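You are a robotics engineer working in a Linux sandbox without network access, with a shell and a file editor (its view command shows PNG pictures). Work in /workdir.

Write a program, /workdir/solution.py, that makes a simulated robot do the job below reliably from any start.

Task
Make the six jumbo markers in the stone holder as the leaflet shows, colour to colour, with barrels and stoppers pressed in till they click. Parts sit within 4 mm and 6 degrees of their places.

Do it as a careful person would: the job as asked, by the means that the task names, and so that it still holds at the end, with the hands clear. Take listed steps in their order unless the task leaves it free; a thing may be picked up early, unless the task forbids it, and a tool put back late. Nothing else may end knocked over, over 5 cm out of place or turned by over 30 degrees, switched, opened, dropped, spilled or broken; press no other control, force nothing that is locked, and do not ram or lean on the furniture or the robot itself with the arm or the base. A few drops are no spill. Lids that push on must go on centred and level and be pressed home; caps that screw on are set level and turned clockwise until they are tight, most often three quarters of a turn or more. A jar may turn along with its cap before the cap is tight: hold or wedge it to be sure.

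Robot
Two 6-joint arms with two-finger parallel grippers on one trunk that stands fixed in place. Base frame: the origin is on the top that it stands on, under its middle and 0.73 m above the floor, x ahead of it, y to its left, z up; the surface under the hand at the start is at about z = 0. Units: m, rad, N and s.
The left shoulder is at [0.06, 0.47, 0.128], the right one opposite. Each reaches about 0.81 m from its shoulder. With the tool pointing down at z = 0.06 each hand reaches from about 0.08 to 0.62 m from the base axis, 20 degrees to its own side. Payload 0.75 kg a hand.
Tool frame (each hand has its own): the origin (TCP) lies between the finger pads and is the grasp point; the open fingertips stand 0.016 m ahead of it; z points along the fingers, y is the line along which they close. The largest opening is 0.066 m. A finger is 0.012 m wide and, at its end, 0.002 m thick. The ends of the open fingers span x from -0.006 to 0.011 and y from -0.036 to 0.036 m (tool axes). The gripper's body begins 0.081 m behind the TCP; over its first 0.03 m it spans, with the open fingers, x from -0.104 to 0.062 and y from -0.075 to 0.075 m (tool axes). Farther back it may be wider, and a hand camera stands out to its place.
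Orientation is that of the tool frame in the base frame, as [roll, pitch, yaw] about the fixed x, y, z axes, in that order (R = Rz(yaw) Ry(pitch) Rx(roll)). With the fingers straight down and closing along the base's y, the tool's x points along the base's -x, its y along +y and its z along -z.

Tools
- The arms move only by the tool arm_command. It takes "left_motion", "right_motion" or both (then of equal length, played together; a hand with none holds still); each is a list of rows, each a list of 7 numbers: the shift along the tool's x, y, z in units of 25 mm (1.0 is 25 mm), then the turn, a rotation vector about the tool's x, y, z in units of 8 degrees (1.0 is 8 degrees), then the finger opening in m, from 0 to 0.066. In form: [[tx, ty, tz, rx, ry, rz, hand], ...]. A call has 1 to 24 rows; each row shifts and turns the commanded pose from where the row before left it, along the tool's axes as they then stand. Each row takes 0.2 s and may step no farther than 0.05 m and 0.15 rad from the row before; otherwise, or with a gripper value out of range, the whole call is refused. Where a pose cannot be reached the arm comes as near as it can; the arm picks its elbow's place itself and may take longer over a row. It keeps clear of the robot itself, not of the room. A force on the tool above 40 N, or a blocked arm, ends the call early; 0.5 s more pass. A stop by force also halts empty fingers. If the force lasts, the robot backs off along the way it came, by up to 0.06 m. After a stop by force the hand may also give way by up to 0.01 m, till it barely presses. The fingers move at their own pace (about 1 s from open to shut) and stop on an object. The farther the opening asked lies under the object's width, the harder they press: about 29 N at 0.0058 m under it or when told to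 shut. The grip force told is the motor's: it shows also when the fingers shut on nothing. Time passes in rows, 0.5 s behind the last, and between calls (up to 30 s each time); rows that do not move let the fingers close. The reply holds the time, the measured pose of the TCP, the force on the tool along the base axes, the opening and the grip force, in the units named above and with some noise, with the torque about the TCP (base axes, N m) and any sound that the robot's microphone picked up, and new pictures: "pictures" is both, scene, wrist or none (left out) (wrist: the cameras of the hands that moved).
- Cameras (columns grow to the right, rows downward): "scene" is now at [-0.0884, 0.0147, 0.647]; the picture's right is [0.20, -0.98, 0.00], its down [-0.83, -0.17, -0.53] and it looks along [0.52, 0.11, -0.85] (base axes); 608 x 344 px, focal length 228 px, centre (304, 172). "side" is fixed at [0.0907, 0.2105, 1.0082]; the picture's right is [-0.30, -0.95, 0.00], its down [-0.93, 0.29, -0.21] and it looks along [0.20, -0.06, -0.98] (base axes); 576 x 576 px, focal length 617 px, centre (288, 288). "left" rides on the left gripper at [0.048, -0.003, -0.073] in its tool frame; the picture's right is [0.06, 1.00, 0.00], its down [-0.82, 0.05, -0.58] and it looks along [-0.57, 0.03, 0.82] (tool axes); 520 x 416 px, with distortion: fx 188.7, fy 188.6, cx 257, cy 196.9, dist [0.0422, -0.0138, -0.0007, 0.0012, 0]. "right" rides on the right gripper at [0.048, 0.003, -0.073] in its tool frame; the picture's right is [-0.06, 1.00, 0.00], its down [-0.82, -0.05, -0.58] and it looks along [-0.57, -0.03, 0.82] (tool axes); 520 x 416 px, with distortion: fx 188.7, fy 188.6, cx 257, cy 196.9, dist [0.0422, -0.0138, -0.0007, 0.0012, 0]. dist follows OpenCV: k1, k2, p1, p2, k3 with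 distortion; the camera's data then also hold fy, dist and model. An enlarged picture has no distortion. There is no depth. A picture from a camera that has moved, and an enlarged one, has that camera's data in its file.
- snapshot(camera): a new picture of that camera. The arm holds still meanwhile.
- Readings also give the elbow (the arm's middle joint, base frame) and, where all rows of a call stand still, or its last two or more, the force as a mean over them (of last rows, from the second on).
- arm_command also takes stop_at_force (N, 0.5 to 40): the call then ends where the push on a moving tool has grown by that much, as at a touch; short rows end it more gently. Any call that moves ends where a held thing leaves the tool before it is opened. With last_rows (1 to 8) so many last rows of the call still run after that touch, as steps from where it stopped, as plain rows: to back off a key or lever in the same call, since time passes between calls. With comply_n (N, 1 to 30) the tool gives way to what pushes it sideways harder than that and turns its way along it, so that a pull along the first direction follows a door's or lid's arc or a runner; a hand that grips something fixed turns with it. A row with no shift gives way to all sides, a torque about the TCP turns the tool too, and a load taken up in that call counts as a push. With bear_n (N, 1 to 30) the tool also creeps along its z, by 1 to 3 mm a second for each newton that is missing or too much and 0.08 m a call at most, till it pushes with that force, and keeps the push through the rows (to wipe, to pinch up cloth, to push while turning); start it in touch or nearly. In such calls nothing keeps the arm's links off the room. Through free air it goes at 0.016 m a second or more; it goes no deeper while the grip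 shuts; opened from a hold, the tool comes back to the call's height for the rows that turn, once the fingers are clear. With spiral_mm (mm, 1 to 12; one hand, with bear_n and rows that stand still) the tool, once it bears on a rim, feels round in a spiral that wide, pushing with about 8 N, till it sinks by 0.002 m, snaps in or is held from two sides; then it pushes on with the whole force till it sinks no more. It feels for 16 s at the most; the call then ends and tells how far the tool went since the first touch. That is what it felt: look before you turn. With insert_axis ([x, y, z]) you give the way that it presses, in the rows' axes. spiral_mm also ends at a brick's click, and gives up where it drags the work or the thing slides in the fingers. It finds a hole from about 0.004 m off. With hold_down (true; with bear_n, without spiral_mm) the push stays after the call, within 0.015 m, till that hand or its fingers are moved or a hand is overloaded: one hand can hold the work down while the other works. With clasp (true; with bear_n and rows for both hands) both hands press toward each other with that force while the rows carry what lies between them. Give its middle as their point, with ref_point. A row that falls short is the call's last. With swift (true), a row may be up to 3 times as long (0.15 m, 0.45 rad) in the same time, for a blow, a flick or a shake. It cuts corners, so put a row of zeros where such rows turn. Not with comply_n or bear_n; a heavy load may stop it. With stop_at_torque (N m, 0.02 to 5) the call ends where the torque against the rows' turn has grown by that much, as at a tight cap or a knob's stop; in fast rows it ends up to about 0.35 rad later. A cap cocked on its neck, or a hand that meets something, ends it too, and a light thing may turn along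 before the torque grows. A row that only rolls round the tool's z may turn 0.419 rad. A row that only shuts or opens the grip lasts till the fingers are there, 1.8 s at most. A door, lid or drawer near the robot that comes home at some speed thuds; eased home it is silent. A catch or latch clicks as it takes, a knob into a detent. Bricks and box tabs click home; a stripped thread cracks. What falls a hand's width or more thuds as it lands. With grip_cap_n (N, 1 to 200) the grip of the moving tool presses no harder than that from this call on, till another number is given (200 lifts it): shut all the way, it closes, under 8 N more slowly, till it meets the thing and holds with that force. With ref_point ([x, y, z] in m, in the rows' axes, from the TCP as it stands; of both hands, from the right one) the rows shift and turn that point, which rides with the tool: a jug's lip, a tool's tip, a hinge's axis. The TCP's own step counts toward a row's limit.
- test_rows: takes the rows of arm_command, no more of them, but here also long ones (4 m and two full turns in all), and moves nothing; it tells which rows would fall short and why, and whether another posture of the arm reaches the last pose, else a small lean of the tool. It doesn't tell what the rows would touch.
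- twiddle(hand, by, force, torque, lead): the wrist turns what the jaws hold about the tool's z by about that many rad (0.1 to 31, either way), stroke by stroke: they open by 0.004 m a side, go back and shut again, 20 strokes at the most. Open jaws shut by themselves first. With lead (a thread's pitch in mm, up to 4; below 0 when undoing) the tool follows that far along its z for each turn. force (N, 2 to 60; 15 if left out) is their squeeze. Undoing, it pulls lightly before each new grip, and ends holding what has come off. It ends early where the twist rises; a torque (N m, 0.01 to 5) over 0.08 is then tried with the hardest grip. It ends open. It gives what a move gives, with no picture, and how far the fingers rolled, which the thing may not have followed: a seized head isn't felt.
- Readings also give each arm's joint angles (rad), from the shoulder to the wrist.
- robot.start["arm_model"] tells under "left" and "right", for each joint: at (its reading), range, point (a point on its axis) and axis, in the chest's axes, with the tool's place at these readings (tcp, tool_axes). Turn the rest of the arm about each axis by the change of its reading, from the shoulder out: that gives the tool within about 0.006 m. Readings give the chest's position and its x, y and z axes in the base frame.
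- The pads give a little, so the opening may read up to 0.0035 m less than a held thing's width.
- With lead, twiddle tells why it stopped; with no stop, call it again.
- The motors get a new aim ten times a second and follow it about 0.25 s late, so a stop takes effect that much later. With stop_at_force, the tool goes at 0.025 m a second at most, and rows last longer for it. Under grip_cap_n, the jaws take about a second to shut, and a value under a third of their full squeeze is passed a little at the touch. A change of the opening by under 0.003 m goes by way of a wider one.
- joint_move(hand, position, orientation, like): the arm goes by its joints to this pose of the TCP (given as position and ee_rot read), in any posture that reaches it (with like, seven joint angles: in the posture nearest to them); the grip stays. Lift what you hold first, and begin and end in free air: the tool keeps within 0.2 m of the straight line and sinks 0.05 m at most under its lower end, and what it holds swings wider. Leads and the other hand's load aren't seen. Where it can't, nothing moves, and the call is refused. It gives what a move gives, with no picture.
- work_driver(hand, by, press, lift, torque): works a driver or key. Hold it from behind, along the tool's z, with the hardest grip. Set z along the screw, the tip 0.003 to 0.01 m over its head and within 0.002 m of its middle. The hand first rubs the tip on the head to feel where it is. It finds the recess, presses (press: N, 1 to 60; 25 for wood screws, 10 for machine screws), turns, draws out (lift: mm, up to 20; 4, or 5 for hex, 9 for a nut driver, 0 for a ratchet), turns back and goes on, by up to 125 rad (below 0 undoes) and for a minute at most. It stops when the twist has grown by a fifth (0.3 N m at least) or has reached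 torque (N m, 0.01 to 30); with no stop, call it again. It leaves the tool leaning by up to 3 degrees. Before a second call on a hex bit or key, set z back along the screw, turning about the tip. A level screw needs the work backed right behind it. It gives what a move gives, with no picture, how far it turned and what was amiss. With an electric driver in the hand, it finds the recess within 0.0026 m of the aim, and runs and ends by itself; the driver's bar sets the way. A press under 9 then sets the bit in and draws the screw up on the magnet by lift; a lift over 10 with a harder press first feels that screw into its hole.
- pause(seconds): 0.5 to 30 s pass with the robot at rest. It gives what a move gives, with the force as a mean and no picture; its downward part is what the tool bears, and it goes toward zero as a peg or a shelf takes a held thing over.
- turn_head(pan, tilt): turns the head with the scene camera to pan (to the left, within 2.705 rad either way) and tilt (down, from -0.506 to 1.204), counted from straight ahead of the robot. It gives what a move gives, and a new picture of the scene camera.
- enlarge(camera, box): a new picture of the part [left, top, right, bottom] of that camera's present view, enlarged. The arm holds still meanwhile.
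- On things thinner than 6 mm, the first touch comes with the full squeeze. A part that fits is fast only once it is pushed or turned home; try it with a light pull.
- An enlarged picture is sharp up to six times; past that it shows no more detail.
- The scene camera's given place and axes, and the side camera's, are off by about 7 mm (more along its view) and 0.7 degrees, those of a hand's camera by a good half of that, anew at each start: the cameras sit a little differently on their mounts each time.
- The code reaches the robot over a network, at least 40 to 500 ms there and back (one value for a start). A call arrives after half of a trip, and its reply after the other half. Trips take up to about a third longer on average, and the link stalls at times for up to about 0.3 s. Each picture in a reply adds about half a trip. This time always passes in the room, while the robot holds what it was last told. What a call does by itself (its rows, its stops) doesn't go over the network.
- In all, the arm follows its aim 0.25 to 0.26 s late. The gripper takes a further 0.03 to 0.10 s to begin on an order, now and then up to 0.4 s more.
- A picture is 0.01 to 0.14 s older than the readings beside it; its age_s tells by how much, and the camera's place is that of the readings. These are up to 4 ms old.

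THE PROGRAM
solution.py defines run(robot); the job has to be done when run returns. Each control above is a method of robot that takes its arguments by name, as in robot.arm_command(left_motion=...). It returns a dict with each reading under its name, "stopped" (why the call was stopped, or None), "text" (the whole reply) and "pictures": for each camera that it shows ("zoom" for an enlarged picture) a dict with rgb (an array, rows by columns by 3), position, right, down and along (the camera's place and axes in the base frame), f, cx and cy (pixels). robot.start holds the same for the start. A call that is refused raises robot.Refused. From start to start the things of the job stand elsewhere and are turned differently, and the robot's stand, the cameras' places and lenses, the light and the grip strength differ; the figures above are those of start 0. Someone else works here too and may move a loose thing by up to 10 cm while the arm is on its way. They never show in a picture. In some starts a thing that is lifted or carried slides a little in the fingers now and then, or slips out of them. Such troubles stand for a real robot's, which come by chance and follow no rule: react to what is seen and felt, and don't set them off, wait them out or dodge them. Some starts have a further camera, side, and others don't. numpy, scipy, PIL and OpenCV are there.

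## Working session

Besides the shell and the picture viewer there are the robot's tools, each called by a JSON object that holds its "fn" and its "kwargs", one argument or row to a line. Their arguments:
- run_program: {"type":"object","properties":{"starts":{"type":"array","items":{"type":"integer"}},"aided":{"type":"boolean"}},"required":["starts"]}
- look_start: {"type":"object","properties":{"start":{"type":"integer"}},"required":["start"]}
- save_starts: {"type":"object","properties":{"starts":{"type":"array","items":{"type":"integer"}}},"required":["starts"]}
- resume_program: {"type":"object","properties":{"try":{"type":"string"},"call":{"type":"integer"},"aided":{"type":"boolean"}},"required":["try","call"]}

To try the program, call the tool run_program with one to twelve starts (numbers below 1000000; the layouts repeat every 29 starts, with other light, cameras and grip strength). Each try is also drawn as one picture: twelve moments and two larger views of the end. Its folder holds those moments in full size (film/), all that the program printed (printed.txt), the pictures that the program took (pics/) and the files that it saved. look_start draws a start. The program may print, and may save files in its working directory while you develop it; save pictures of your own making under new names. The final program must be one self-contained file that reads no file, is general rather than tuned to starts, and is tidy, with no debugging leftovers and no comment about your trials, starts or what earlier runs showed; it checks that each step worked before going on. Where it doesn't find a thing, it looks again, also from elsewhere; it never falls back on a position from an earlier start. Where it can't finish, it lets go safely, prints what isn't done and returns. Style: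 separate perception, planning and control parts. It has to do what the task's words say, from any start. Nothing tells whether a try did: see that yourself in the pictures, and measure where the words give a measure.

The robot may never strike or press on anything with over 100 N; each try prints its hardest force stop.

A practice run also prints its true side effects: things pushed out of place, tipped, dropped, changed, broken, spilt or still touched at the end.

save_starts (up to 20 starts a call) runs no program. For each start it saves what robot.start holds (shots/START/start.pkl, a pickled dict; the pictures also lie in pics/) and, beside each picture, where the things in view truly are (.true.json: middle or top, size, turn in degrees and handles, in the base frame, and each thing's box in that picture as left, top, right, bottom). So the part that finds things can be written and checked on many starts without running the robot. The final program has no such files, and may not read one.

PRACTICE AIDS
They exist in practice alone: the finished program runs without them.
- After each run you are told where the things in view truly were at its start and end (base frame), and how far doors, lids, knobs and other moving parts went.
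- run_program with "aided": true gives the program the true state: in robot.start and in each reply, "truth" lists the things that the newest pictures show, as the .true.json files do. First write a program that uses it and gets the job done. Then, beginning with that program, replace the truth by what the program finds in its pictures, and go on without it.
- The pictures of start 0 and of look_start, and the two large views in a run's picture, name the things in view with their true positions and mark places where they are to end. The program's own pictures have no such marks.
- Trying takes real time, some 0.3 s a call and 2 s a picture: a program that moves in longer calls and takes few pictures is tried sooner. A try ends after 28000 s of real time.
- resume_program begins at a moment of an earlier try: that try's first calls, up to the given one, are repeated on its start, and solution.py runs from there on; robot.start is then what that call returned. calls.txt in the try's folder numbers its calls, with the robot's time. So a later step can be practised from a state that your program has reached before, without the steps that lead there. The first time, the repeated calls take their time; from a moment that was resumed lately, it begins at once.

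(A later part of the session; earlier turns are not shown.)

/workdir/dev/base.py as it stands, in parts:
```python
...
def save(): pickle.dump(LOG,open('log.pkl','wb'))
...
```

View /workdir/dev/m1.png

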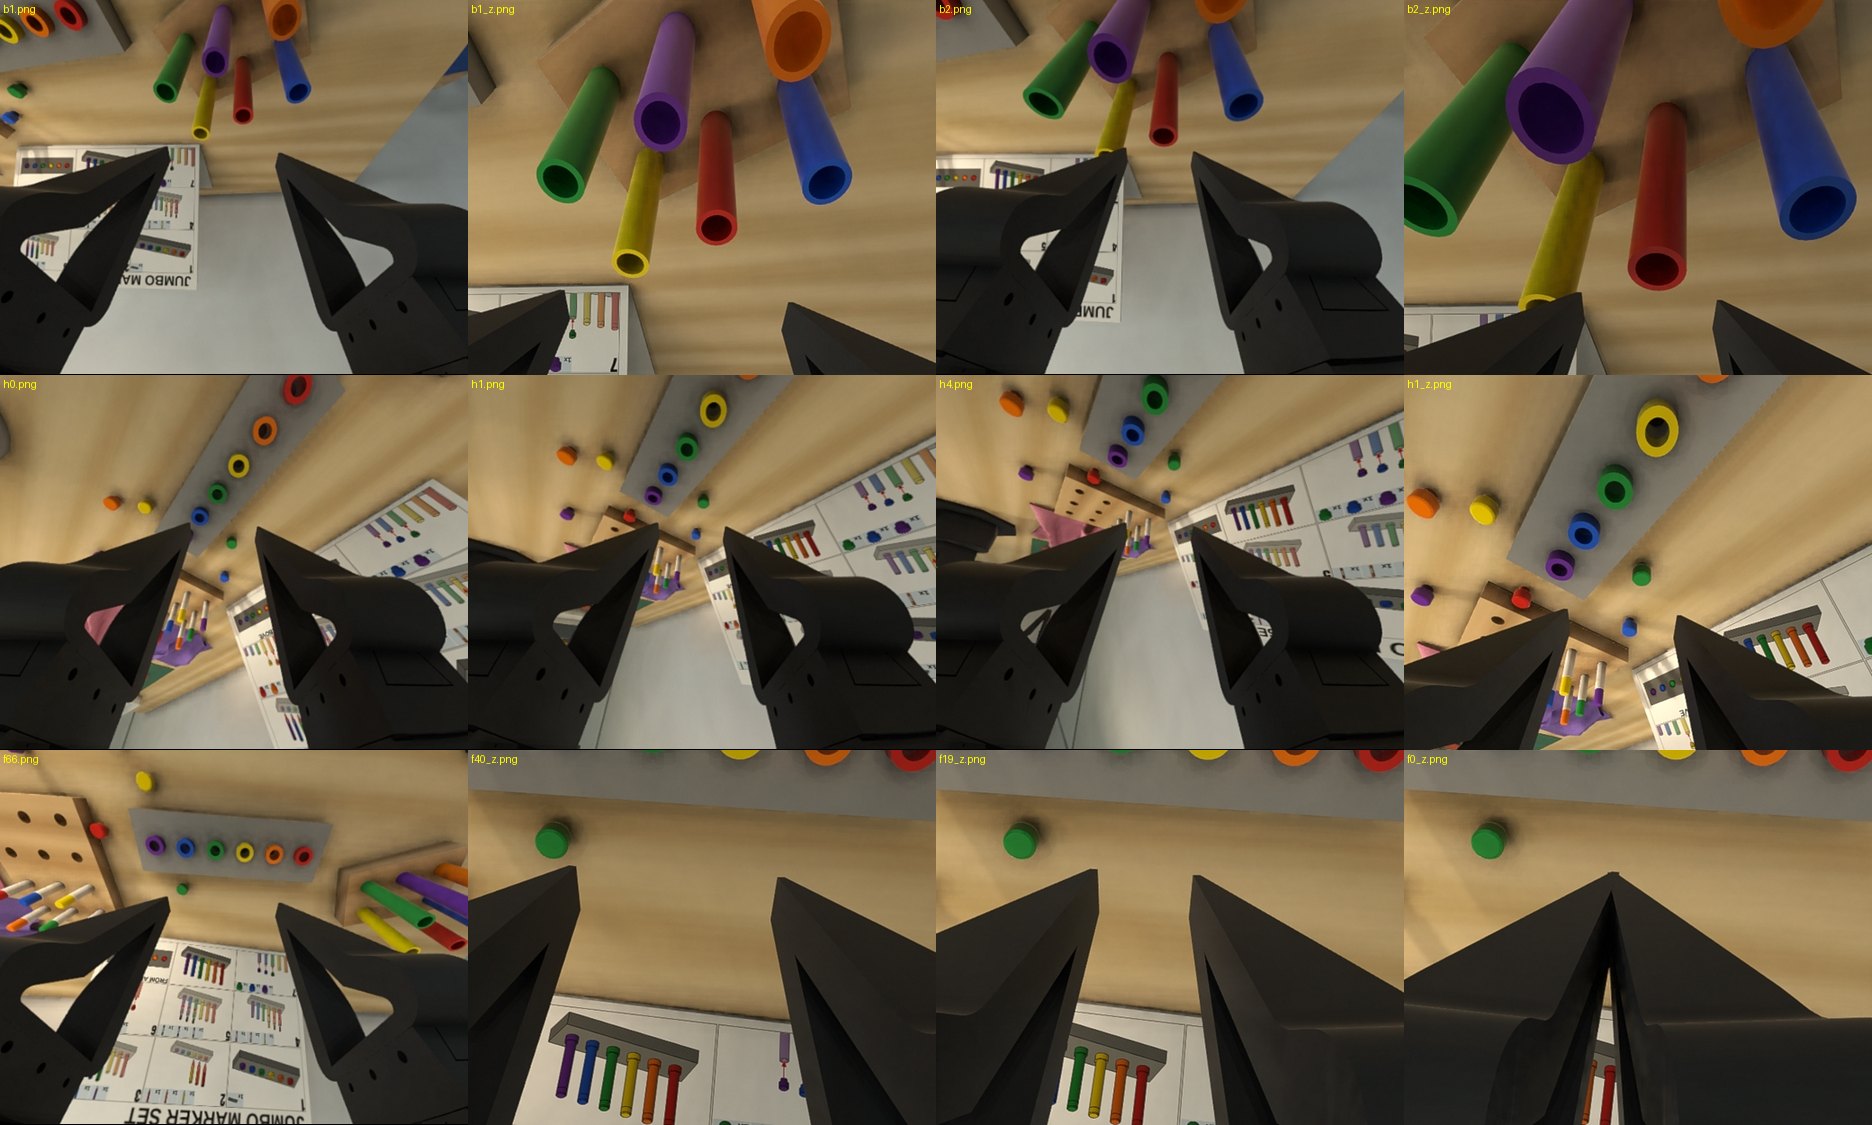

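View /workdir/dev/m2.png

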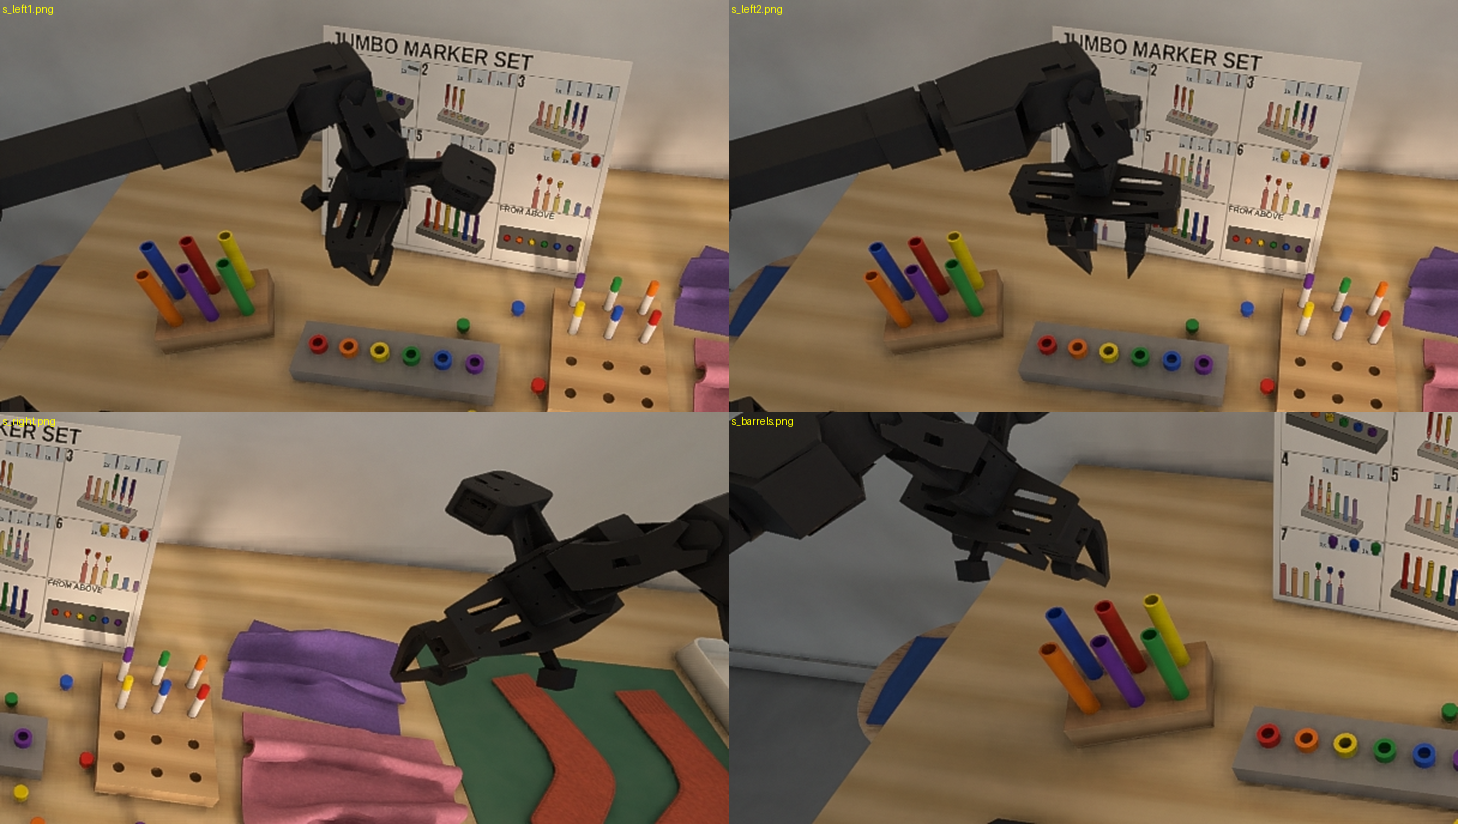

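```bash
cd /workdir; cat > dev/an2.py <<'E'
import pickle,numpy as np,cv2
from PIL import Image
np.set_printoptions(precision=2, suppress=True, linewidth=200)
tiles=[]
for s in range(40):
    d=pickle.load(open(f'shots/{s}/start.pkl','rb')); row=[]
    for c in ('scene','left','right'):
        p=d['pictures'][c]; im=p['rgb'].astype(float).reshape(-1,3)
        r,g,b=im.T
        m=(r>50)&(g/(r+1)>0.62)&(g/(r+1)<1.05)&(b/(g+1)<0.78)&(b/(g+1)>0.35)
        w=np.median(im[m],0)
        row.append(f"{c} f={p['f']:.0f} wood={w.round(0)} {w[0]/w[1]:.2f} {w[2]/w[1]:.2f}")
    if s<30: print(s,*row, 'cam',d['pictures']['scene']['position'],d['head pan, tilt'])
    tiles.append(d['pictures']['left']['rgb'][:230:1,::1])
M=np.vstack([np.hstack(tiles[i*4:i*4+4]) for i in range(6)])
Image.fromarray(M).resize((1820,1208)).save('dev/m1.png')
E
python3 dev/an2.py | sed 's/  */ /g'
```

```text
0 scene f=228 wood=[152. 121. 81.] 1.26 0.67 left f=189 wood=[135. 110. 71.] 1.23 0.65 right f=189 wood=[154. 117. 76.] 1.32 0.65 cam [-0.09 0.01 0.65] [0.202, 1.014]
1 scene f=262 wood=[126. 97. 65.] 1.30 0.67 left f=189 wood=[112. 83. 53.] 1.35 0.64 right f=189 wood=[105. 81. 55.] 1.30 0.68 cam [-0.08 0.01 0.65] [0.148, 0.923]
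2 scene f=283 wood=[125. 105. 75.] 1.19 0.71 left f=189 wood=[121. 100. 70.] 1.21 0.70 right f=189 wood=[107. 87. 60.] 1.23 0.69 cam [-0.09 0.01 0.64] [0.072, 1.059]
3 scene f=227 wood=[129. 96. 60.] 1.34 0.62 left f=189 wood=[98. 76. 48.] 1.29 0.63 right f=189 wood=[112. 89. 57.] 1.26 0.64 cam [-0.08 0.01 0.65] [0.15, 0.965]
4 scene f=245 wood=[144. 108. 69.] 1.33 0.64 left f=189 wood=[143. 107. 69.] 1.34 0.64 right f=189 wood=[163. 117. 71.] 1.39 0.61 cam [-0.09 0.01 0.64] [0.171, 1.045]
5 scene f=286 wood=[148. 121. 86.] 1.22 0.71 left f=189 wood=[130. 106. 75.] 1.23 0.71 right f=189 wood=[149. 119. 82.] 1.25 0.69 cam [-0.09 0.01 0.64] [0.14, 1.079]
6 scene f=219 wood=[122. 97. 66.] 1.26 0.68 left f=189 wood=[122. 94. 64.] 1.30 0.68 right f=189 wood=[135. 101. 66.] 1.34 0.65 cam [-0.09 0.04 0.65] [0.504, 0.984]
7 scene f=249 wood=[128. 98. 67.] 1.31 0.68 left f=189 wood=[120. 93. 62.] 1.29 0.67 right f=189 wood=[130. 102. 68.] 1.27 0.67 cam [-0.09 0.01 0.64] [0.182, 1.045]
8 scene f=214 wood=[135. 113. 80.] 1.19 0.71 left f=189 wood=[150. 120. 83.] 1.25 0.69 right f=189 wood=[178. 140. 95.] 1.27 0.68 cam [-0.08 0.02 0.65] [0.197, 0.948]
9 scene f=219 wood=[124. 98. 66.] 1.27 0.67 left f=189 wood=[126. 101. 70.] 1.25 0.69 right f=189 wood=[138. 104. 69.] 1.33 0.66 cam [-0.09 0.01 0.65] [0.185, 1.028]
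10 scene f=230 wood=[151. 116. 79.] 1.30 0.68 left f=189 wood=[115. 88. 60.] 1.31 0.68 right f=189 wood=[98. 78. 54.] 1.26 0.69 cam [-0.09 0.01 0.64] [0.108, 1.11]
11 scene f=278 wood=[120. 95. 64.] 1.26 0.67 left f=189 wood=[114. 87. 57.] 1.31 0.66 right f=189 wood=[116. 94. 64.] 1.23 0.68 cam [-0.09 0.03 0.65] [0.365, 1.038]
12 scene f=246 wood=[152. 122. 80.] 1.25 0.66 left f=189 wood=[157. 118. 75.] 1.33 0.64 right f=189 wood=[169. 131. 83.] 1.29 0.63 cam [-0.09 0.01 0.64] [0.19, 1.052]
13 scene f=274 wood=[125. 99. 70.] 1.26 0.71 left f=189 wood=[69. 54. 36.] 1.28 0.67 right f=189 wood=[141. 109. 74.] 1.29 0.68 cam [-0.1 0. 0.64] [0.007, 1.148]
14 scene f=211 wood=[129. 105. 72.] 1.23 0.69 left f=189 wood=[136. 105. 70.] 1.30 0.67 right f=189 wood=[136. 105. 68.] 1.30 0.65 cam [-0.09 0. 0.64] [0.044, 1.087]
15 scene f=261 wood=[108. 81. 54.] 1.33 0.67 left f=189 wood=[124. 94. 62.] 1.32 0.66 right f=189 wood=[121. 95. 65.] 1.27 0.68 cam [-0.08 0. 0.65] [0.063, 0.944]
16 scene f=270 wood=[152. 117. 77.] 1.30 0.66 left f=189 wood=[114. 86. 55.] 1.33 0.64 right f=189 wood=[106. 83. 54.] 1.28 0.65 cam [-0.09 0.03 0.65] [0.464, 1.012]
17 scene f=227 wood=[159. 117. 77.] 1.36 0.66 left f=189 wood=[136. 105. 70.] 1.30 0.67 right f=189 wood=[165. 126. 83.] 1.31 0.66 cam [-0.09 0.01 0.64] [0.211, 1.049]
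18 scene f=242 wood=[136. 103. 69.] 1.32 0.67 left f=189 wood=[97. 78. 53.] 1.24 0.68 right f=189 wood=[139. 113. 78.] 1.23 0.69 cam [-0.1 0.02 0.64] [0.33, 1.15]
19 scene f=236 wood=[130. 102. 70.] 1.27 0.69 left f=189 wood=[131. 99. 65.] 1.32 0.66 right f=189 wood=[121. 92. 60.] 1.32 0.65 cam [-0.08 0. 0.66] [0.038, 0.89]
20 scene f=214 wood=[132. 102. 71.] 1.29 0.70 left f=189 wood=[119. 92. 62.] 1.29 0.67 right f=189 wood=[143. 110. 77.] 1.30 0.70 cam [-0.1 0.02 0.63] [0.342, 1.201]
21 scene f=244 wood=[147. 115. 77.] 1.28 0.67 left f=189 wood=[145. 118. 79.] 1.23 0.67 right f=189 wood=[129. 104. 73.] 1.24 0.70 cam [-0.09 0.01 0.64] [0.113, 1.101]
22 scene f=279 wood=[145. 115. 79.] 1.26 0.69 left f=189 wood=[120. 93. 62.] 1.29 0.67 right f=189 wood=[128. 97. 64.] 1.32 0.66 cam [-0.09 0.01 0.64] [0.12, 1.061]
23 scene f=214 wood=[140. 113. 76.] 1.24 0.67 left f=189 wood=[121. 98. 65.] 1.23 0.66 right f=189 wood=[127. 98. 66.] 1.30 0.67 cam [-0.09 -0.01 0.64] [-0.106, 1.096]
24 scene f=259 wood=[134. 109. 73.] 1.23 0.67 left f=189 wood=[147. 119. 76.] 1.24 0.64 right f=189 wood=[155. 126. 83.] 1.23 0.66 cam [-0.1 0.03 0.64] [0.449, 1.094]
25 scene f=209 wood=[159. 125. 89.] 1.27 0.71 left f=189 wood=[112. 85. 57.] 1.32 0.67 right f=189 wood=[131. 103. 70.] 1.27 0.68 cam [-0.08 0.03 0.66] [0.398, 0.831]
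26 scene f=238 wood=[154. 132. 94.] 1.17 0.71 left f=189 wood=[139. 107. 70.] 1.30 0.65 right f=189 wood=[133. 104. 71.] 1.28 0.68 cam [-0.09 0.01 0.64] [0.089, 1.105]
27 scene f=263 wood=[138. 103. 68.] 1.34 0.66 left f=189 wood=[105. 82. 56.] 1.28 0.68 right f=189 wood=[139. 104. 67.] 1.34 0.64 cam [-0.1 0.02 0.64] [0.38, 1.1]
28 scene f=249 wood=[129. 109. 78.] 1.18 0.72 left f=189 wood=[123. 99. 69.] 1.24 0.70 right f=189 wood=[132. 111. 82.] 1.19 0.74 cam [-0.09 0.01 0.64] [0.157, 1.051]
29 scene f=225 wood=[155. 118. 79.] 1.31 0.67 left f=189 wood=[126. 107. 74.] 1.18 0.69 right f=189 wood=[158. 120. 80.] 1.32 0.67 cam [-0.1 0.04 0.65] [0.529, 1.035]
```

View /workdir/dev/m1.png

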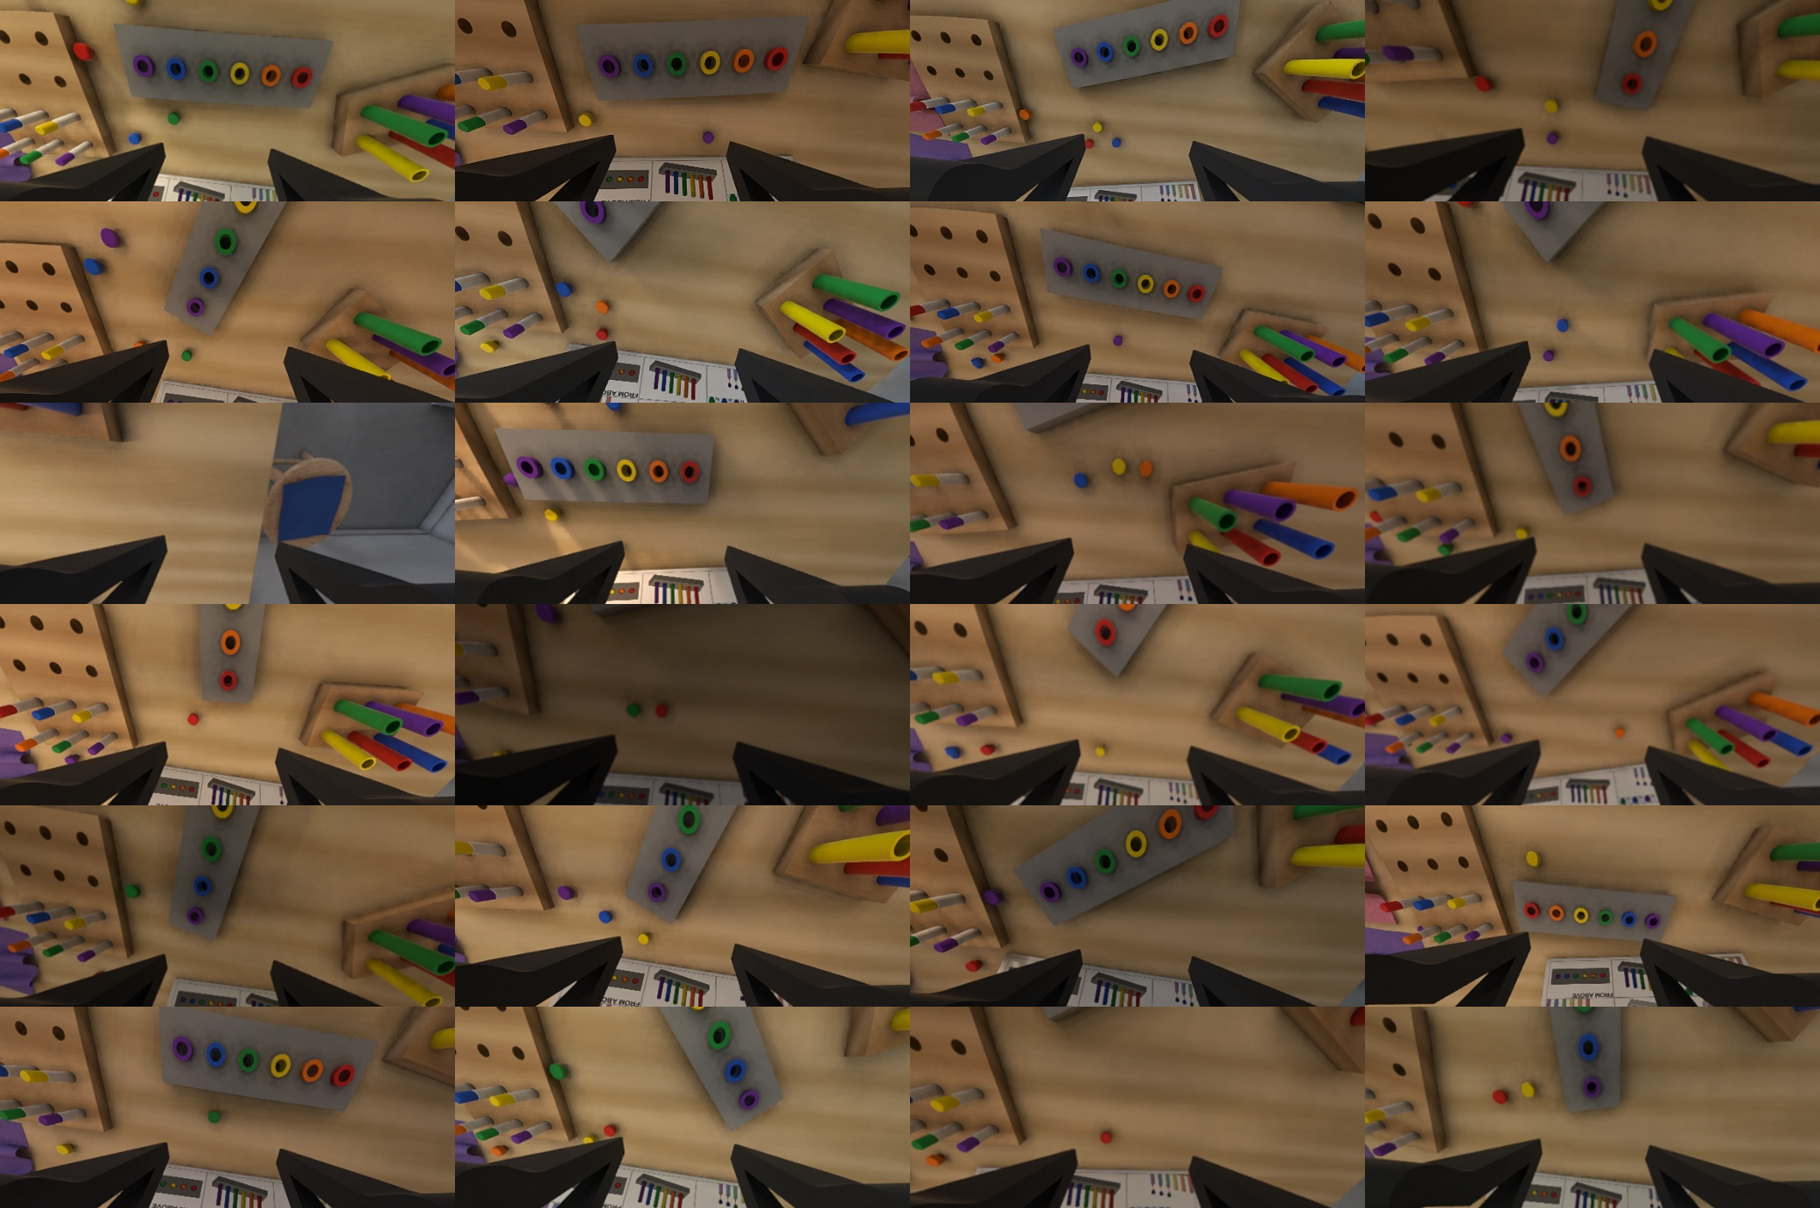

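```bash
cd /workdir; cat > dev/an3.py <<'E'
import pickle,numpy as np,cv2
from PIL import Image, ImageDraw
H=np.zeros((100,360))
ims=[]
for s in range(40):
    d=pickle.load(open(f'shots/{s}/start.pkl','rb'))
    ims+= [d['pictures']['left']['rgb'][:170]]
P=pickle.load(open('runs/006_start0/pics.pkl','rb'))
ims2=[P[k]['rgb'][:300] for k in P if k[0] in 'bh' and k.endswith('_z')]
ims3=[pickle.load(open(f'shots/{s}/start.pkl','rb'))['pictures']['right']['rgb'][:170] for s in range(40)]
out=[]
for I in (ims,ims2,ims3):
    H=np.zeros((100,360))
    for im in I:
        hsv=cv2.cvtColor(cv2.GaussianBlur(im,(0,0),0.7).astype(np.float32)/255,cv2.COLOR_RGB2HSV).reshape(-1,3)
        hsv=hsv[hsv[:,2]>0.12]
        H+=np.histogram2d(hsv[:,1],(hsv[:,0]+60)%360,[100,360],[[0,1],[0,360]])[0]
    A=np.clip(np.log1p(H)/np.log(1500),0,1)[::-1]
    A=cv2.resize((A*255).astype(np.uint8),(1440,300),interpolation=cv2.INTER_NEAREST)
    im=Image.fromarray(cv2.applyColorMap(A,cv2.COLORMAP_TURBO)[...,::-1]); D=ImageDraw.Draw(im)
    for h in range(-60,300,20): D.line([((h+60)*4,0),((h+60)*4,300)],fill=(120,120,120)); D.text(((h+60)*4+2,288),str(h))
    for s in range(0,10): D.line([(0,300-s*30),(1440,300-s*30)],fill=(90,90,90)); D.text((2,300-s*30-11),str(s/10))
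    out.append(np.array(im))
Image.fromarray(np.vstack(out)).save('dev/m1.png')
E
python3 dev/an3.py
```

```text
(no output)
```

View /workdir/dev/m1.png

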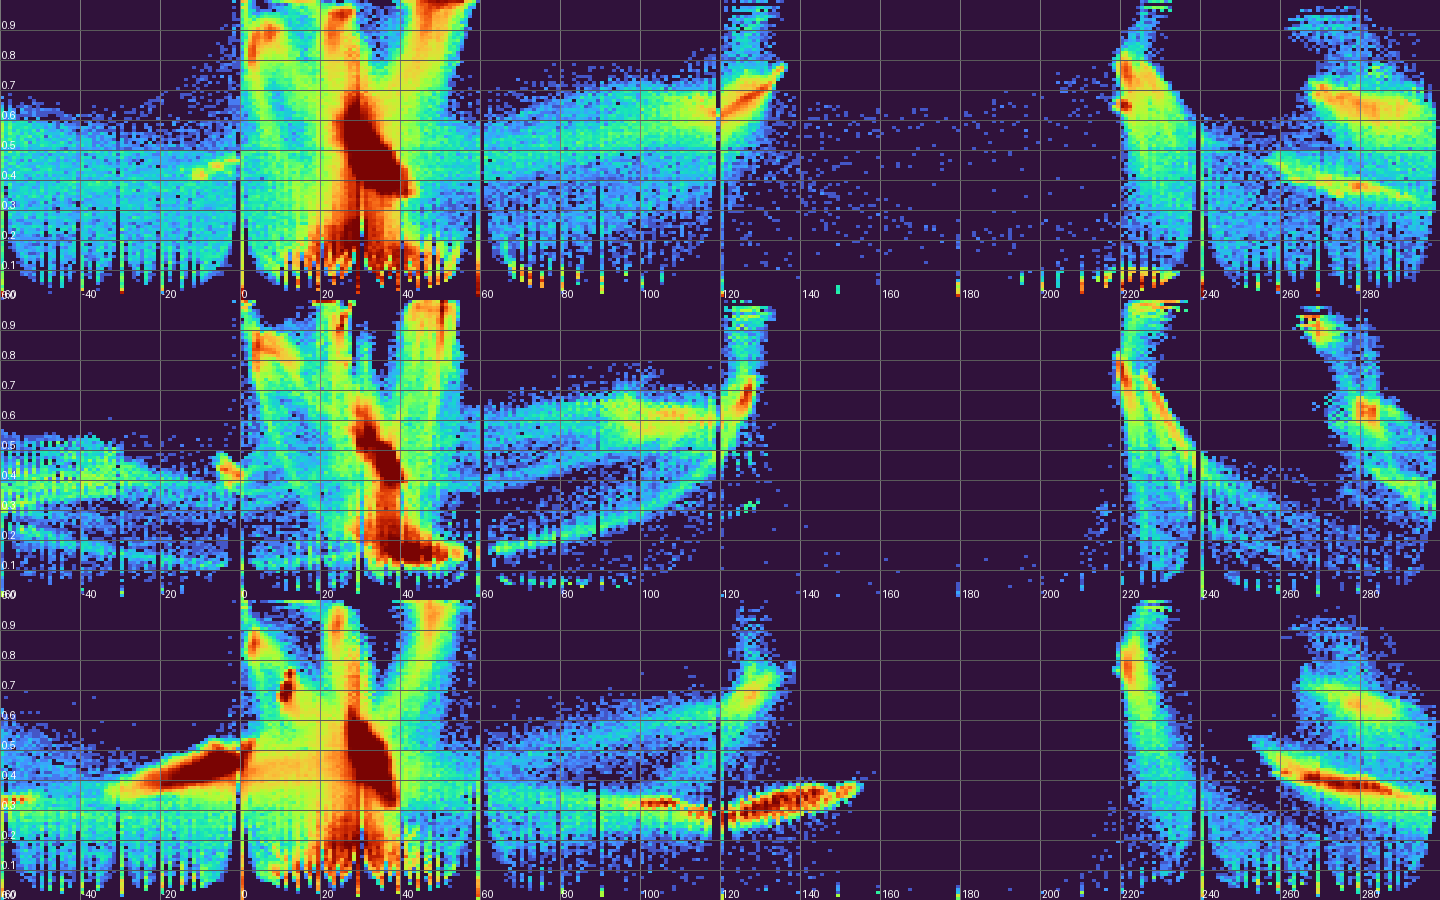

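```bash
cd /workdir; mkdir -p src; cat > src/a_geom.py <<'E'
"""Assemble six jumbo markers in the stone holder: barrels, then ink cores, then stoppers."""
from dataclasses import dataclass, field, replace

import cv2
import numpy as np
from scipy.spatial.transform import Rotation

# ======================================================================================
# Geometry helpers
# ======================================================================================

UP = np.array([0.0, 0.0, 1.0])


def unit(v):
    return v / max(np.linalg.norm(v), 1e-12)


def turn(rotvec):
    """Rotation matrix of a rotation vector."""
    x, y, z = rotvec
    angle = np.sqrt(x * x + y * y + z * z)
    if angle < 1e-12:
        return np.eye(3)
    k = np.array([[0.0, -z, y], [z, 0.0, -x], [-y, x, 0.0]]) / angle
    return np.eye(3) + np.sin(angle) * k + (1.0 - np.cos(angle)) * k @ k


def rotvec_of(matrix):
    return Rotation.from_matrix(matrix).as_rotvec()


def turn_onto(a, b):
    """The smallest rotation that takes direction a to direction b."""
    axis = np.cross(a, b)
    return turn(unit(axis) * np.arctan2(np.linalg.norm(axis), a @ b))


def wrap(angle):
    return (angle + np.pi) % (2 * np.pi) - np.pi


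class Pose:
    """A rigid transform: position p and rotation R."""

    def __init__(self, p=(0.0, 0.0, 0.0), R=None):
        self.p = np.array(p, float)
        self.R = np.eye(3) if R is None else np.array(R, float)

    def __matmul__(self, other):
        return Pose(self.p + self.R @ other.p, self.R @ other.R)

    def __call__(self, points):
        return np.asarray(points) @ self.R.T + self.p

    def inverse(self):
        return Pose(-self.R.T @ self.p, self.R.T)

    def shifted(self, shift):
        return Pose(self.p + shift, self.R)

    def turned(self, R, about):
        return Pose(about + R @ (self.p - about), R @ self.R)

    @property
    def axis(self):
        return self.R[:, 2]

    @property
    def yaw(self):
        return np.arctan2(self.R[1, 0], self.R[0, 0])


def on_table(x, y, yaw=0.0):
    return Pose((x, y, 0.0), turn(UP * yaw))


E
cat > dev/vis0.py <<'E'
# prototype of the edge fitter
import sys; sys.path.insert(0,'/workdir/src')
exec(open('/workdir/src/a_geom.py').read())
RED,ORANGE,YELLOW,GREEN,BLUE,PURPLE=range(6)
PAINT=((-12,16,0.70),(17,32,0.77),(37,62,0.70),(80,145,0.48),(210,243,0.48),(255,320,0.50))
DARK,PALE=6,7
class View:
    def __init__(s,pic):
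        s.rgb=pic['rgb'].astype(np.float32); s.f,s.cx,s.cy=pic['f'],pic['cx'],pic['cy']
        s.pose=Pose(pic['position'],Rotation.from_matrix(np.column_stack([pic['right'],pic['down'],pic['along']])).as_matrix())
        hsv=cv2.cvtColor(cv2.GaussianBlur(s.rgb,(0,0),0.7)/255,cv2.COLOR_RGB2HSV); h,sat,v=hsv[...,0],hsv[...,1],hsv[...,2]
        L=[]
        for lo,hi,smin in PAINT:
            off=np.abs((h-(lo+hi)/2+180)%360-180)
            L.append(np.clip(((hi-lo)/2-off)/3+0.5,0,1)*np.clip((sat-smin)/0.08+0.5,0,1)*np.clip((v-0.04)/0.03,0,1))
        L.append(1-v); L.append(np.clip((0.33-sat)/0.1+0.5,0,1))
        s.maps=np.array(L,np.float32); s.h,s.w=h.shape
    def px(s,X):
        return X[...,:2]/np.maximum(X[...,2:],1e-3)*s.f+[s.cx-0.5,s.cy-0.5]
def samp(img,uv): return cv2.remap(img,uv[...,0].astype(np.float32),uv[...,1].astype(np.float32),cv2.INTER_LINEAR,borderMode=cv2.BORDER_REPLICATE)
def arc(c,e1,e2,r,a0,a1,n):
    a=np.linspace(a0,a1,n+2)[1:-1,None]; N=np.cos(a)*e1+np.sin(a)*e2; T=-np.sin(a)*e1+np.cos(a)*e2
    return c+r*N,T,N
def line(a,b,N,n):
    t=np.linspace(0,1,n+2)[1:-1,None]; return a+t*(b-a),np.tile(unit(b-a),(n,1)),np.tile(N,(n,1))
def cyl(base,ax,r,h,eye,f,parts='stb'):
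    d=eye-base; dp=d-(d@ax)*ax; rho=np.linalg.norm(dp); e1=unit(dp); e2=np.cross(ax,e1); ph=np.arccos(min(1,r/rho)); k=f/np.linalg.norm(d-ax*h/2)/3.0; out=[]
    if 't' in parts: out.append(arc(base+ax*h,e1,e2,r,ph,2*np.pi-ph,int(np.clip(k*r*3,8,30))))
    if 'b' in parts and ph>0.2: out.append(arc(base,e1,e2,r,-ph,ph,int(np.clip(k*r*3,8,30))))
    if 's' in parts and ph>0.2:
        for sg in (1,-1):
            N=np.cos(ph)*e1+sg*np.sin(ph)*e2; out.append(line(base+r*N,base+r*N+ax*h,N,int(np.clip(k*h*rho/np.linalg.norm(d),2,30))))
    return out
def edges(view,cam,X,T,N,kind,reach):
    inv=cam.inverse(); Xc=inv(X); u=view.px(Xc); t=view.px(inv(X+1e-4*T))-u; t/=np.linalg.norm(t,axis=1)[:,None]+1e-12
    n=np.c_[-t[:,1],t[:,0]]
    n*=np.sign(np.sum(n*(view.px(inv(X+1e-4*N))-u),1))[:,None]
    S=np.arange(-reach-4,reach+4.01,0.5); G=u[:,None]+S[None,:,None]*n[:,None]
    P=samp(view.rgb,G); M=np.zeros(P.shape[:2],np.float32)
    for k in np.unique(kind): M[kind==k]=samp(view.maps[k],G[kind==k])
    c=np.arange(8,len(S)-8)
    step=P[:,c+2]-P[:,c-2]; g=np.linalg.norm(step,axis=2)/(np.linalg.norm(P[:,c+2]+P[:,c-2],axis=2)/2+20)
    gate=M[:,c-5]-M[:,c+5]
    dk=kind==DARK; gate[dk]=gate[dk]/(1.05-M[dk][:,c+5])*2.5
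    sc=np.clip(gate,0,1)*(gate>0.4)*g*np.exp(-0.5*(S[c]/reach)**2)
    j=sc.argmax(1); i=np.arange(len(j)); best=sc[i,j]; j=c[j]
    d=P[i,j+4]-P[i,j-4]; W=np.arange(-4,4); gr=np.einsum('ijk,ik->ij',P[i[:,None],j[:,None]+W+1]-P[i[:,None],j[:,None]+W],d); gr=np.clip(gr-0.15*gr.max(1,keepdims=True),0,None)
    off=S[j]+(gr*(W+0.5)*0.5).sum(1)/(gr.sum(1)+1e-9)
    q=u+off[:,None]*n
    ok=(best>0.04)&(Xc[:,2]>0.02)&(q[:,0]>3)&(q[:,0]<view.w-4)&(q[:,1]>3)&(q[:,1]<view.h-4)
    return q,n,off,ok,Xc
def fit(view,cam,model,sp=0.02,sr=0.1,reaches=(10,8,5,3,2,2)):
    cam0=cam
    for reach in reaches:
        X,T,N,kind,tag=model(cam.p,view.f)
        q,n,off,ok,Xc=edges(view,cam,X,T,N,kind,reach)
        for it in range(4):
            Xc=cam.inverse()(X[ok]); r=np.sum((q[ok]-view.px(Xc))*n[ok],1)
            z=Xc[:,2:]; gc=np.c_[n[ok],-np.sum(n[ok]*Xc[:,:2],1)/z[:,0]]*view.f/z; gw=gc@cam.R.T
            J=np.c_[-gw,-np.cross(X[ok]-cam.p,gw)]
            w=1/(1+(r/(0.2*reach))**2)/0.5**2
            pr=np.r_[[1/sp**2]*3,[1/sr**2]*3]; e=np.r_[cam0.p-cam.p,rotvec_of(cam0.R@cam.R.T)]
            H=J.T@(J*w[:,None])+np.diag(pr); dx=np.linalg.solve(H,J.T@(w*r)+pr*e)
            cam=Pose(cam.p+dx[:3],turn(dx[3:])@cam.R)
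    return cam,dict(q=q[ok],n=n[ok],r=r,tag=tag[ok],X=X[ok],all=view.px(cam.inverse()(X)),cov=np.linalg.inv(H),J=J,w=w,N=N[ok],gw=gw)
def coarse(view,cam,model,span=0.03):
    X,T,N,kind,tag=model(cam.p,view.f); m=kind<6; X,N,kind=X[m],N[m],kind[m]
    maps=np.array([cv2.GaussianBlur(a,(0,0),1.5) for a in view.maps[:6]])
    g=np.arange(-span,span+1e-9,0.002); D=np.array([(a,b,c) for a in g for b in g for c in (-0.008,0,0.008)])
    def look(P):
        u=np.round(view.px((P[None]-cam.p-D[:,None])@cam.R)).astype(int); ins=(u[...,0]>=0)&(u[...,0]<view.w)&(u[...,1]>=0)&(u[...,1]<view.h)
        return maps[kind[None],np.clip(u[...,1],0,view.h-1),np.clip(u[...,0],0,view.w-1)]*ins
    s=(look(X-0.003*N)-look(X+0.003*N)).sum(1)
    return cam.shifted(D[s.argmax()])
def pack(items):
    X,T,N=[np.vstack([i[0][k] for i in items]) for k in range(3)]
    return X,T,N,np.concatenate([[i[1]]*len(i[0][0]) for i in items]),np.concatenate([[i[2]]*len(i[0][0]) for i in items])
def draw(view,info,k=2):
    im=cv2.resize(view.rgb.astype(np.uint8),None,fx=k,fy=k,interpolation=cv2.INTER_CUBIC)
    for u in info['all']:
        if np.abs(u).max()<1e4: cv2.circle(im,tuple(((u+0.5)*k).astype(int)),1,(255,0,255),-1)
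    for u,r in zip(info['q'],info['r']): cv2.circle(im,tuple(((u+0.5)*k).astype(int)),1,(255,255,255) if abs(r)<0.7 else (0,255,255),-1)
    return im
E
cat > dev/an4.py <<'E'
exec(open('/workdir/dev/vis0.py').read())
import pickle; from PIL import Image
np.set_printoptions(precision=2, suppress=True, linewidth=200)
P=pickle.load(open('runs/006_start0/pics.pkl','rb'))
Hp=on_table(0.286,0.15,-np.pi/2)
D=dict(R=0.012,r=0.0068,top=0.052,pitch=0.042)
def holder(eye,f):
    it=[]
    for c in range(6):
        b=Hp([(c-2.5)*D['pitch'],0,0.04])
        for nm in 'tsb':
            it+=[(s,c,nm) for s in cyl(b,UP,D['R'],D['top']-0.04,eye,f,nm)]
        X,T,N=arc(b+UP*(D['top']-0.04),Hp.R[:,0],Hp.R[:,1],D['r'],0,2*np.pi,24); it.append(((X,T,N),DARK,'bore'))
    cs=np.array([[-.135,-.04],[.135,-.04],[.135,.04],[-.135,.04]])
    for i in range(4):
        a,b=cs[i],cs[(i+1)%4]; N=Hp.R@unit(np.r_[(a+b)/2,0]); z=0.04 if (eye-Hp(np.r_[a,0]))@N<0 else 0.0
        if z: it.append((line(Hp(np.r_[a,z]),Hp(np.r_[b,z]),N,int(np.linalg.norm(a-b)/0.005)),PALE,'edge'))
    return pack(it)
names=['s_holder']+[f'h{i}_z' for i in range(9)]
from scipy.optimize import least_squares
cams={}
for rep in range(4):
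    A=np.zeros((4,4)); B=np.zeros(4); ims=[]
    for nme in names:
        v=View(P[nme]); cam=cams.get(nme) or coarse(v,v.pose,holder)
        cam,info=fit(v,cam,holder); cams[nme]=cam
        # dimension jacobian
        gw,tag,N,X=info['gw'],info['tag'],info['N'],info['X']; idx=np.round(Hp.inverse()(X)[:,0]/D['pitch']+2.5)-2.5; capm=np.isin(tag,['t','s','b','bore'])
        K=np.c_[(gw*N).sum(1)*np.isin(tag,['t','s','b']),(gw*N).sum(1)*(tag=='bore'),gw[:,2]*np.isin(tag,['t','bore']),gw@Hp.R[:,0]*idx*capm]
        J,w,r=info['J'],info['w'],info['r']; Hi=np.linalg.inv(J.T@(J*w[:,None])); C=K.T@(J*w[:,None])
        A+=K.T@(K*w[:,None])-C@Hi@C.T; B+=K.T@(w*r)-C@Hi@(J.T@(w*r))
        if rep==3:
            print(nme,'n',len(r),'med|r|',np.median(abs(r)).round(2),'dp',(cam.p-v.pose.p)*1000,'dR',np.degrees(rotvec_of(cam.R@v.pose.R.T)),'sd',np.sqrt(np.diag(info['cov']))*np.r_[[1000]*3,[57.3]*3],end=' ')
            if 'p' in P[nme]:
                T=Pose(P[nme]['p'],P[nme]['R']); Tt=cam@v.pose.inverse()@T; print('tcp err',(Tt.p-T.p)*1000,'in tool',T.R.T@(Tt.p-T.p)*1000,'rot tool',np.degrees(rotvec_of(T.R.T@Tt.R)))
            else: print()
            ims.append(draw(v,info))
    d=np.linalg.solve(A,B)
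    for k,x in zip(D,d): D[k]+=x
    print({k:round(x*1000,2) for k,x in D.items()})
Image.fromarray(np.hstack([ims[1][:700],ims[6][:700]])).save('dev/m1.png')
E
python3 dev/an4.py | sed 's/  */ /g'
```

```text
{'R': np.float64(11.92), 'r': np.float64(6.9), 'top': np.float64(51.96), 'pitch': np.float64(42.01)}
{'R': np.float64(11.9), 'r': np.float64(6.91), 'top': np.float64(51.97), 'pitch': np.float64(42.01)}
{'R': np.float64(11.9), 'r': np.float64(6.92), 'top': np.float64(51.97), 'pitch': np.float64(42.01)}
s_holder n 482 med|r| 0.1 dp [7.22 6.42 7.76] dR [ 0.16 0.65 -0.11] sd [1.06 1.29 0.83 0.09 0.1 0.06] 
h0_z n 390 med|r| 0.1 dp [-2.27 8.66 16.16] dR [-1.17 -0.64 0.4 ] sd [0.57 0.31 0.15 0.07 0.14 0.02] tcp err [-1.21 7.41 17.27] in tool [ 6.55 3.37 -17.33] rot tool [ 0.16 -1.32 -0.4 ]
h1_z n 298 med|r| 0.09 dp [-2.34 8.94 13.99] dR [-1.2 -0.44 0.42] sd [0.51 0.29 0.4 0.09 0.15 0.04] tcp err [-1.54 8.19 15.48] in tool [ 1.75 3.46 -17.15] rot tool [ 0.16 -1.23 -0.51]
h2_z n 424 med|r| 0.07 dp [-7.31 6.49 14.25] dR [-0.98 -0.49 0.27] sd [0.33 0.19 0.15 0.04 0.09 0.02] tcp err [-6.81 5.95 15.09] in tool [ 2.25 3.9 -17.01] rot tool [ 0.68 -0.72 -0.54]
h3_z n 313 med|r| 0.09 dp [ 3.87 7.79 13.76] dR [-1.22 -0.1 0.56] sd [0.58 0.24 0.31 0.08 0.16 0.03] tcp err [ 4.65 6.69 15.26] in tool [ 1.24 4.16 -16.75] rot tool [-0.39 -1.2 -0.46]
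h4_z n 219 med|r| 0.08 dp [-2.34 9.01 11.95] dR [-1.27 -0.35 0.41] sd [0.46 0.25 0.62 0.11 0.16 0.06] tcp err [-1.69 8.7 13.69] in tool [ -1.45 3.61 -15.84] rot tool [ 0.12 -1.24 -0.59]
h5_z n 324 med|r| 0.1 dp [-2.27 8.8 11.83] dR [-1.31 -0.43 0.4 ] sd [0.18 0.09 0.28 0.06 0.1 0.04] tcp err [-1.59 8.46 13.69] in tool [ -1.66 3.55 -15.68] rot tool [ 0.1 -1.32 -0.56]
h6_z n 336 med|r| 0.11 dp [-2.59 8.86 13.9 ] dR [-1.24 -0.46 0.44] sd [0.25 0.15 0.23 0.06 0.11 0.03] tcp err [-1.75 8.11 15.46] in tool [ 1.65 3.25 -17.17] rot tool [ 0.16 -1.28 -0.53]
h7_z n 258 med|r| 0.08 dp [-1.88 9.35 14.22] dR [-1.23 -0.38 0.41] sd [0.88 0.6 0.68 0.15 0.21 0.05] tcp err [-1.14 8.54 15.69] in tool [ 1.93 3.98 -17.34] rot tool [ 0.24 -1.22 -0.52]
h8_z n 429 med|r| 0.08 dp [-9.36 2.46 15.76] dR [-0.63 -0.55 0.35] sd [0.42 0.21 0.15 0.04 0.11 0.02] tcp err [-8.86 2.12 16.12] in tool [ 5.15 3.98 -17.33] rot tool [ 0.67 -0.38 -0.47]
{'R': np.float64(11.9), 'r': np.float64(6.92), 'top': np.float64(51.98), 'pitch': np.float64(42.01)}
```

View /workdir/dev/m1.png

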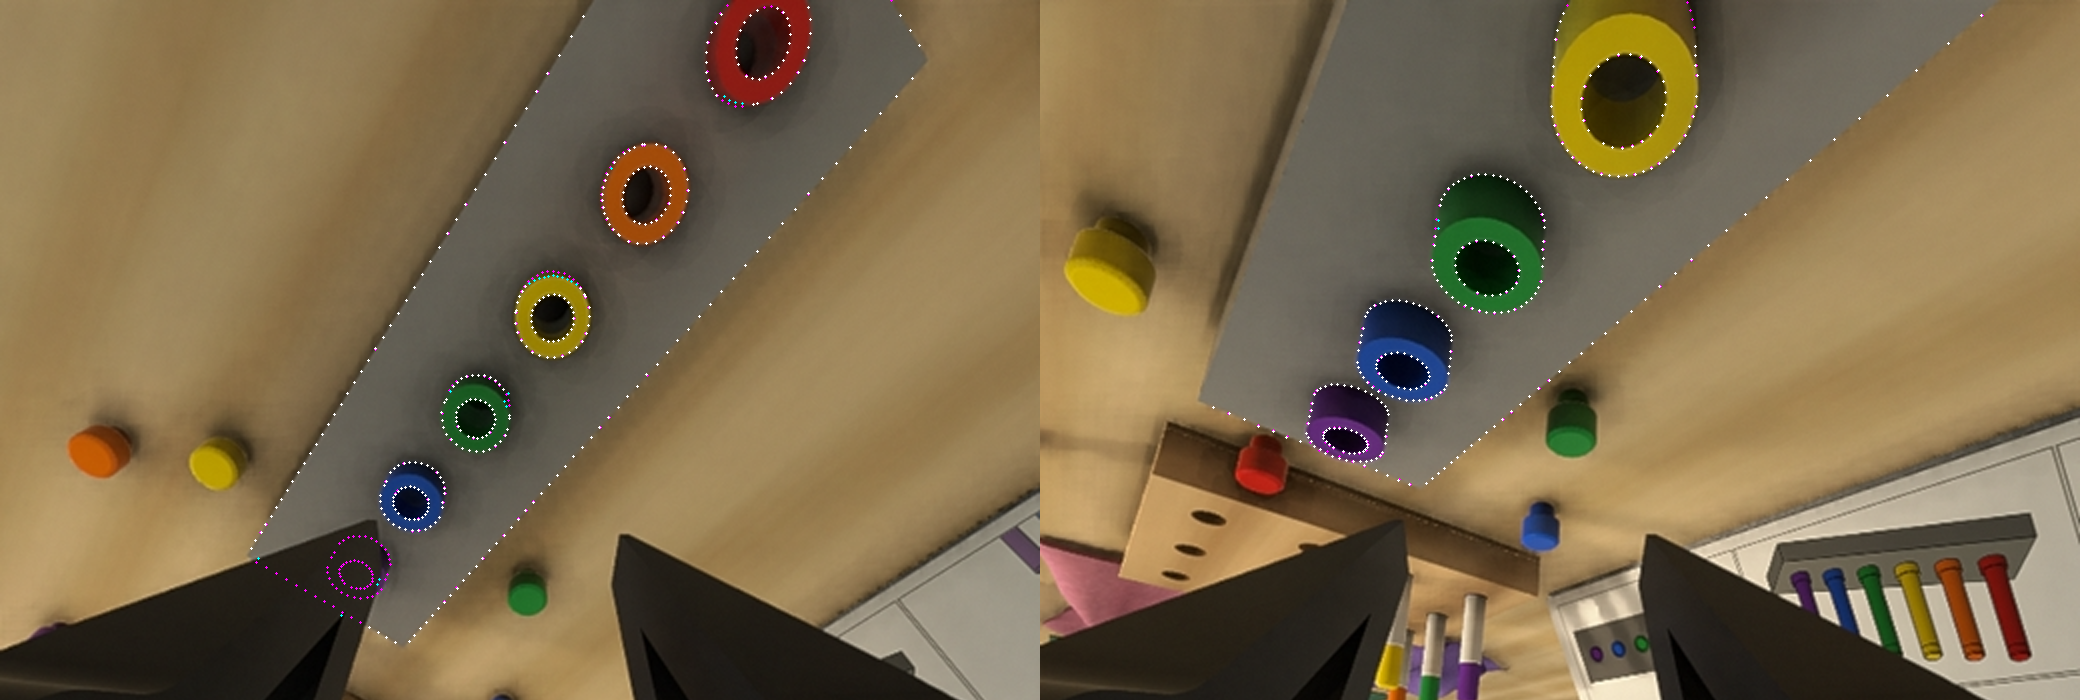

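```bash
cd /workdir; cat > dev/an5.py <<'E'
exec(open('/workdir/dev/vis0.py').read())
import pickle; from PIL import Image
np.set_printoptions(precision=2, suppress=True, linewidth=200)
P=pickle.load(open('runs/006_start0/pics.pkl','rb'))
ims=[]
for n in ('f66_z','f40_z','f19_z'):
    v=View(P[n]); g=v.rgb.max(2); m=(g<75).astype(np.uint8); m[:100]=0; m[275:]=0
    cs,_=cv2.findContours(m,cv2.RETR_EXTERNAL,cv2.CHAIN_APPROX_NONE)
    print(n,P[n]['w'],v.f,v.cx,v.cy)
    for c in cs:
        if cv2.contourArea(c)>1000: print(cv2.approxPolyDP(c,0.9,True)[:,0].tolist())
    ims.append(np.clip(255*(v.rgb/255)**0.5*1.2,0,255).astype(np.uint8)[100:400])
Image.fromarray(np.vstack([cv2.resize(i,None,fx=2,fy=2,interpolation=cv2.INTER_CUBIC) for i in ims[1:]])).save('dev/m1.png')
E
python3 dev/an5.py
```

```text
f66_z 0.0656 570.7 257.2 228.4
[[415, 146], [407, 181], [405, 185], [404, 195], [426, 273], [427, 274], [519, 274], [519, 187], [516, 187], [509, 183], [485, 174], [476, 169], [457, 162], [424, 147]]
[[41, 126], [35, 126], [0, 136], [0, 274], [12, 274], [53, 174], [44, 127]]
f40_z 0.0401 570.7 257.8 227.6
[[344, 142], [338, 176], [337, 193], [353, 269], [353, 274], [519, 274], [519, 225], [352, 142]]
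[[118, 129], [110, 129], [0, 168], [0, 274], [93, 274], [113, 209], [124, 178], [120, 135]]
f19_z 0.0187 570.7 257.8 228.1
[[286, 140], [282, 177], [282, 193], [285, 208], [285, 216], [293, 274], [519, 274], [518, 269], [486, 250], [451, 231], [294, 140]]
[[178, 133], [169, 133], [88, 168], [76, 172], [69, 176], [50, 183], [43, 187], [0, 204], [0, 274], [157, 274], [180, 182]]
```

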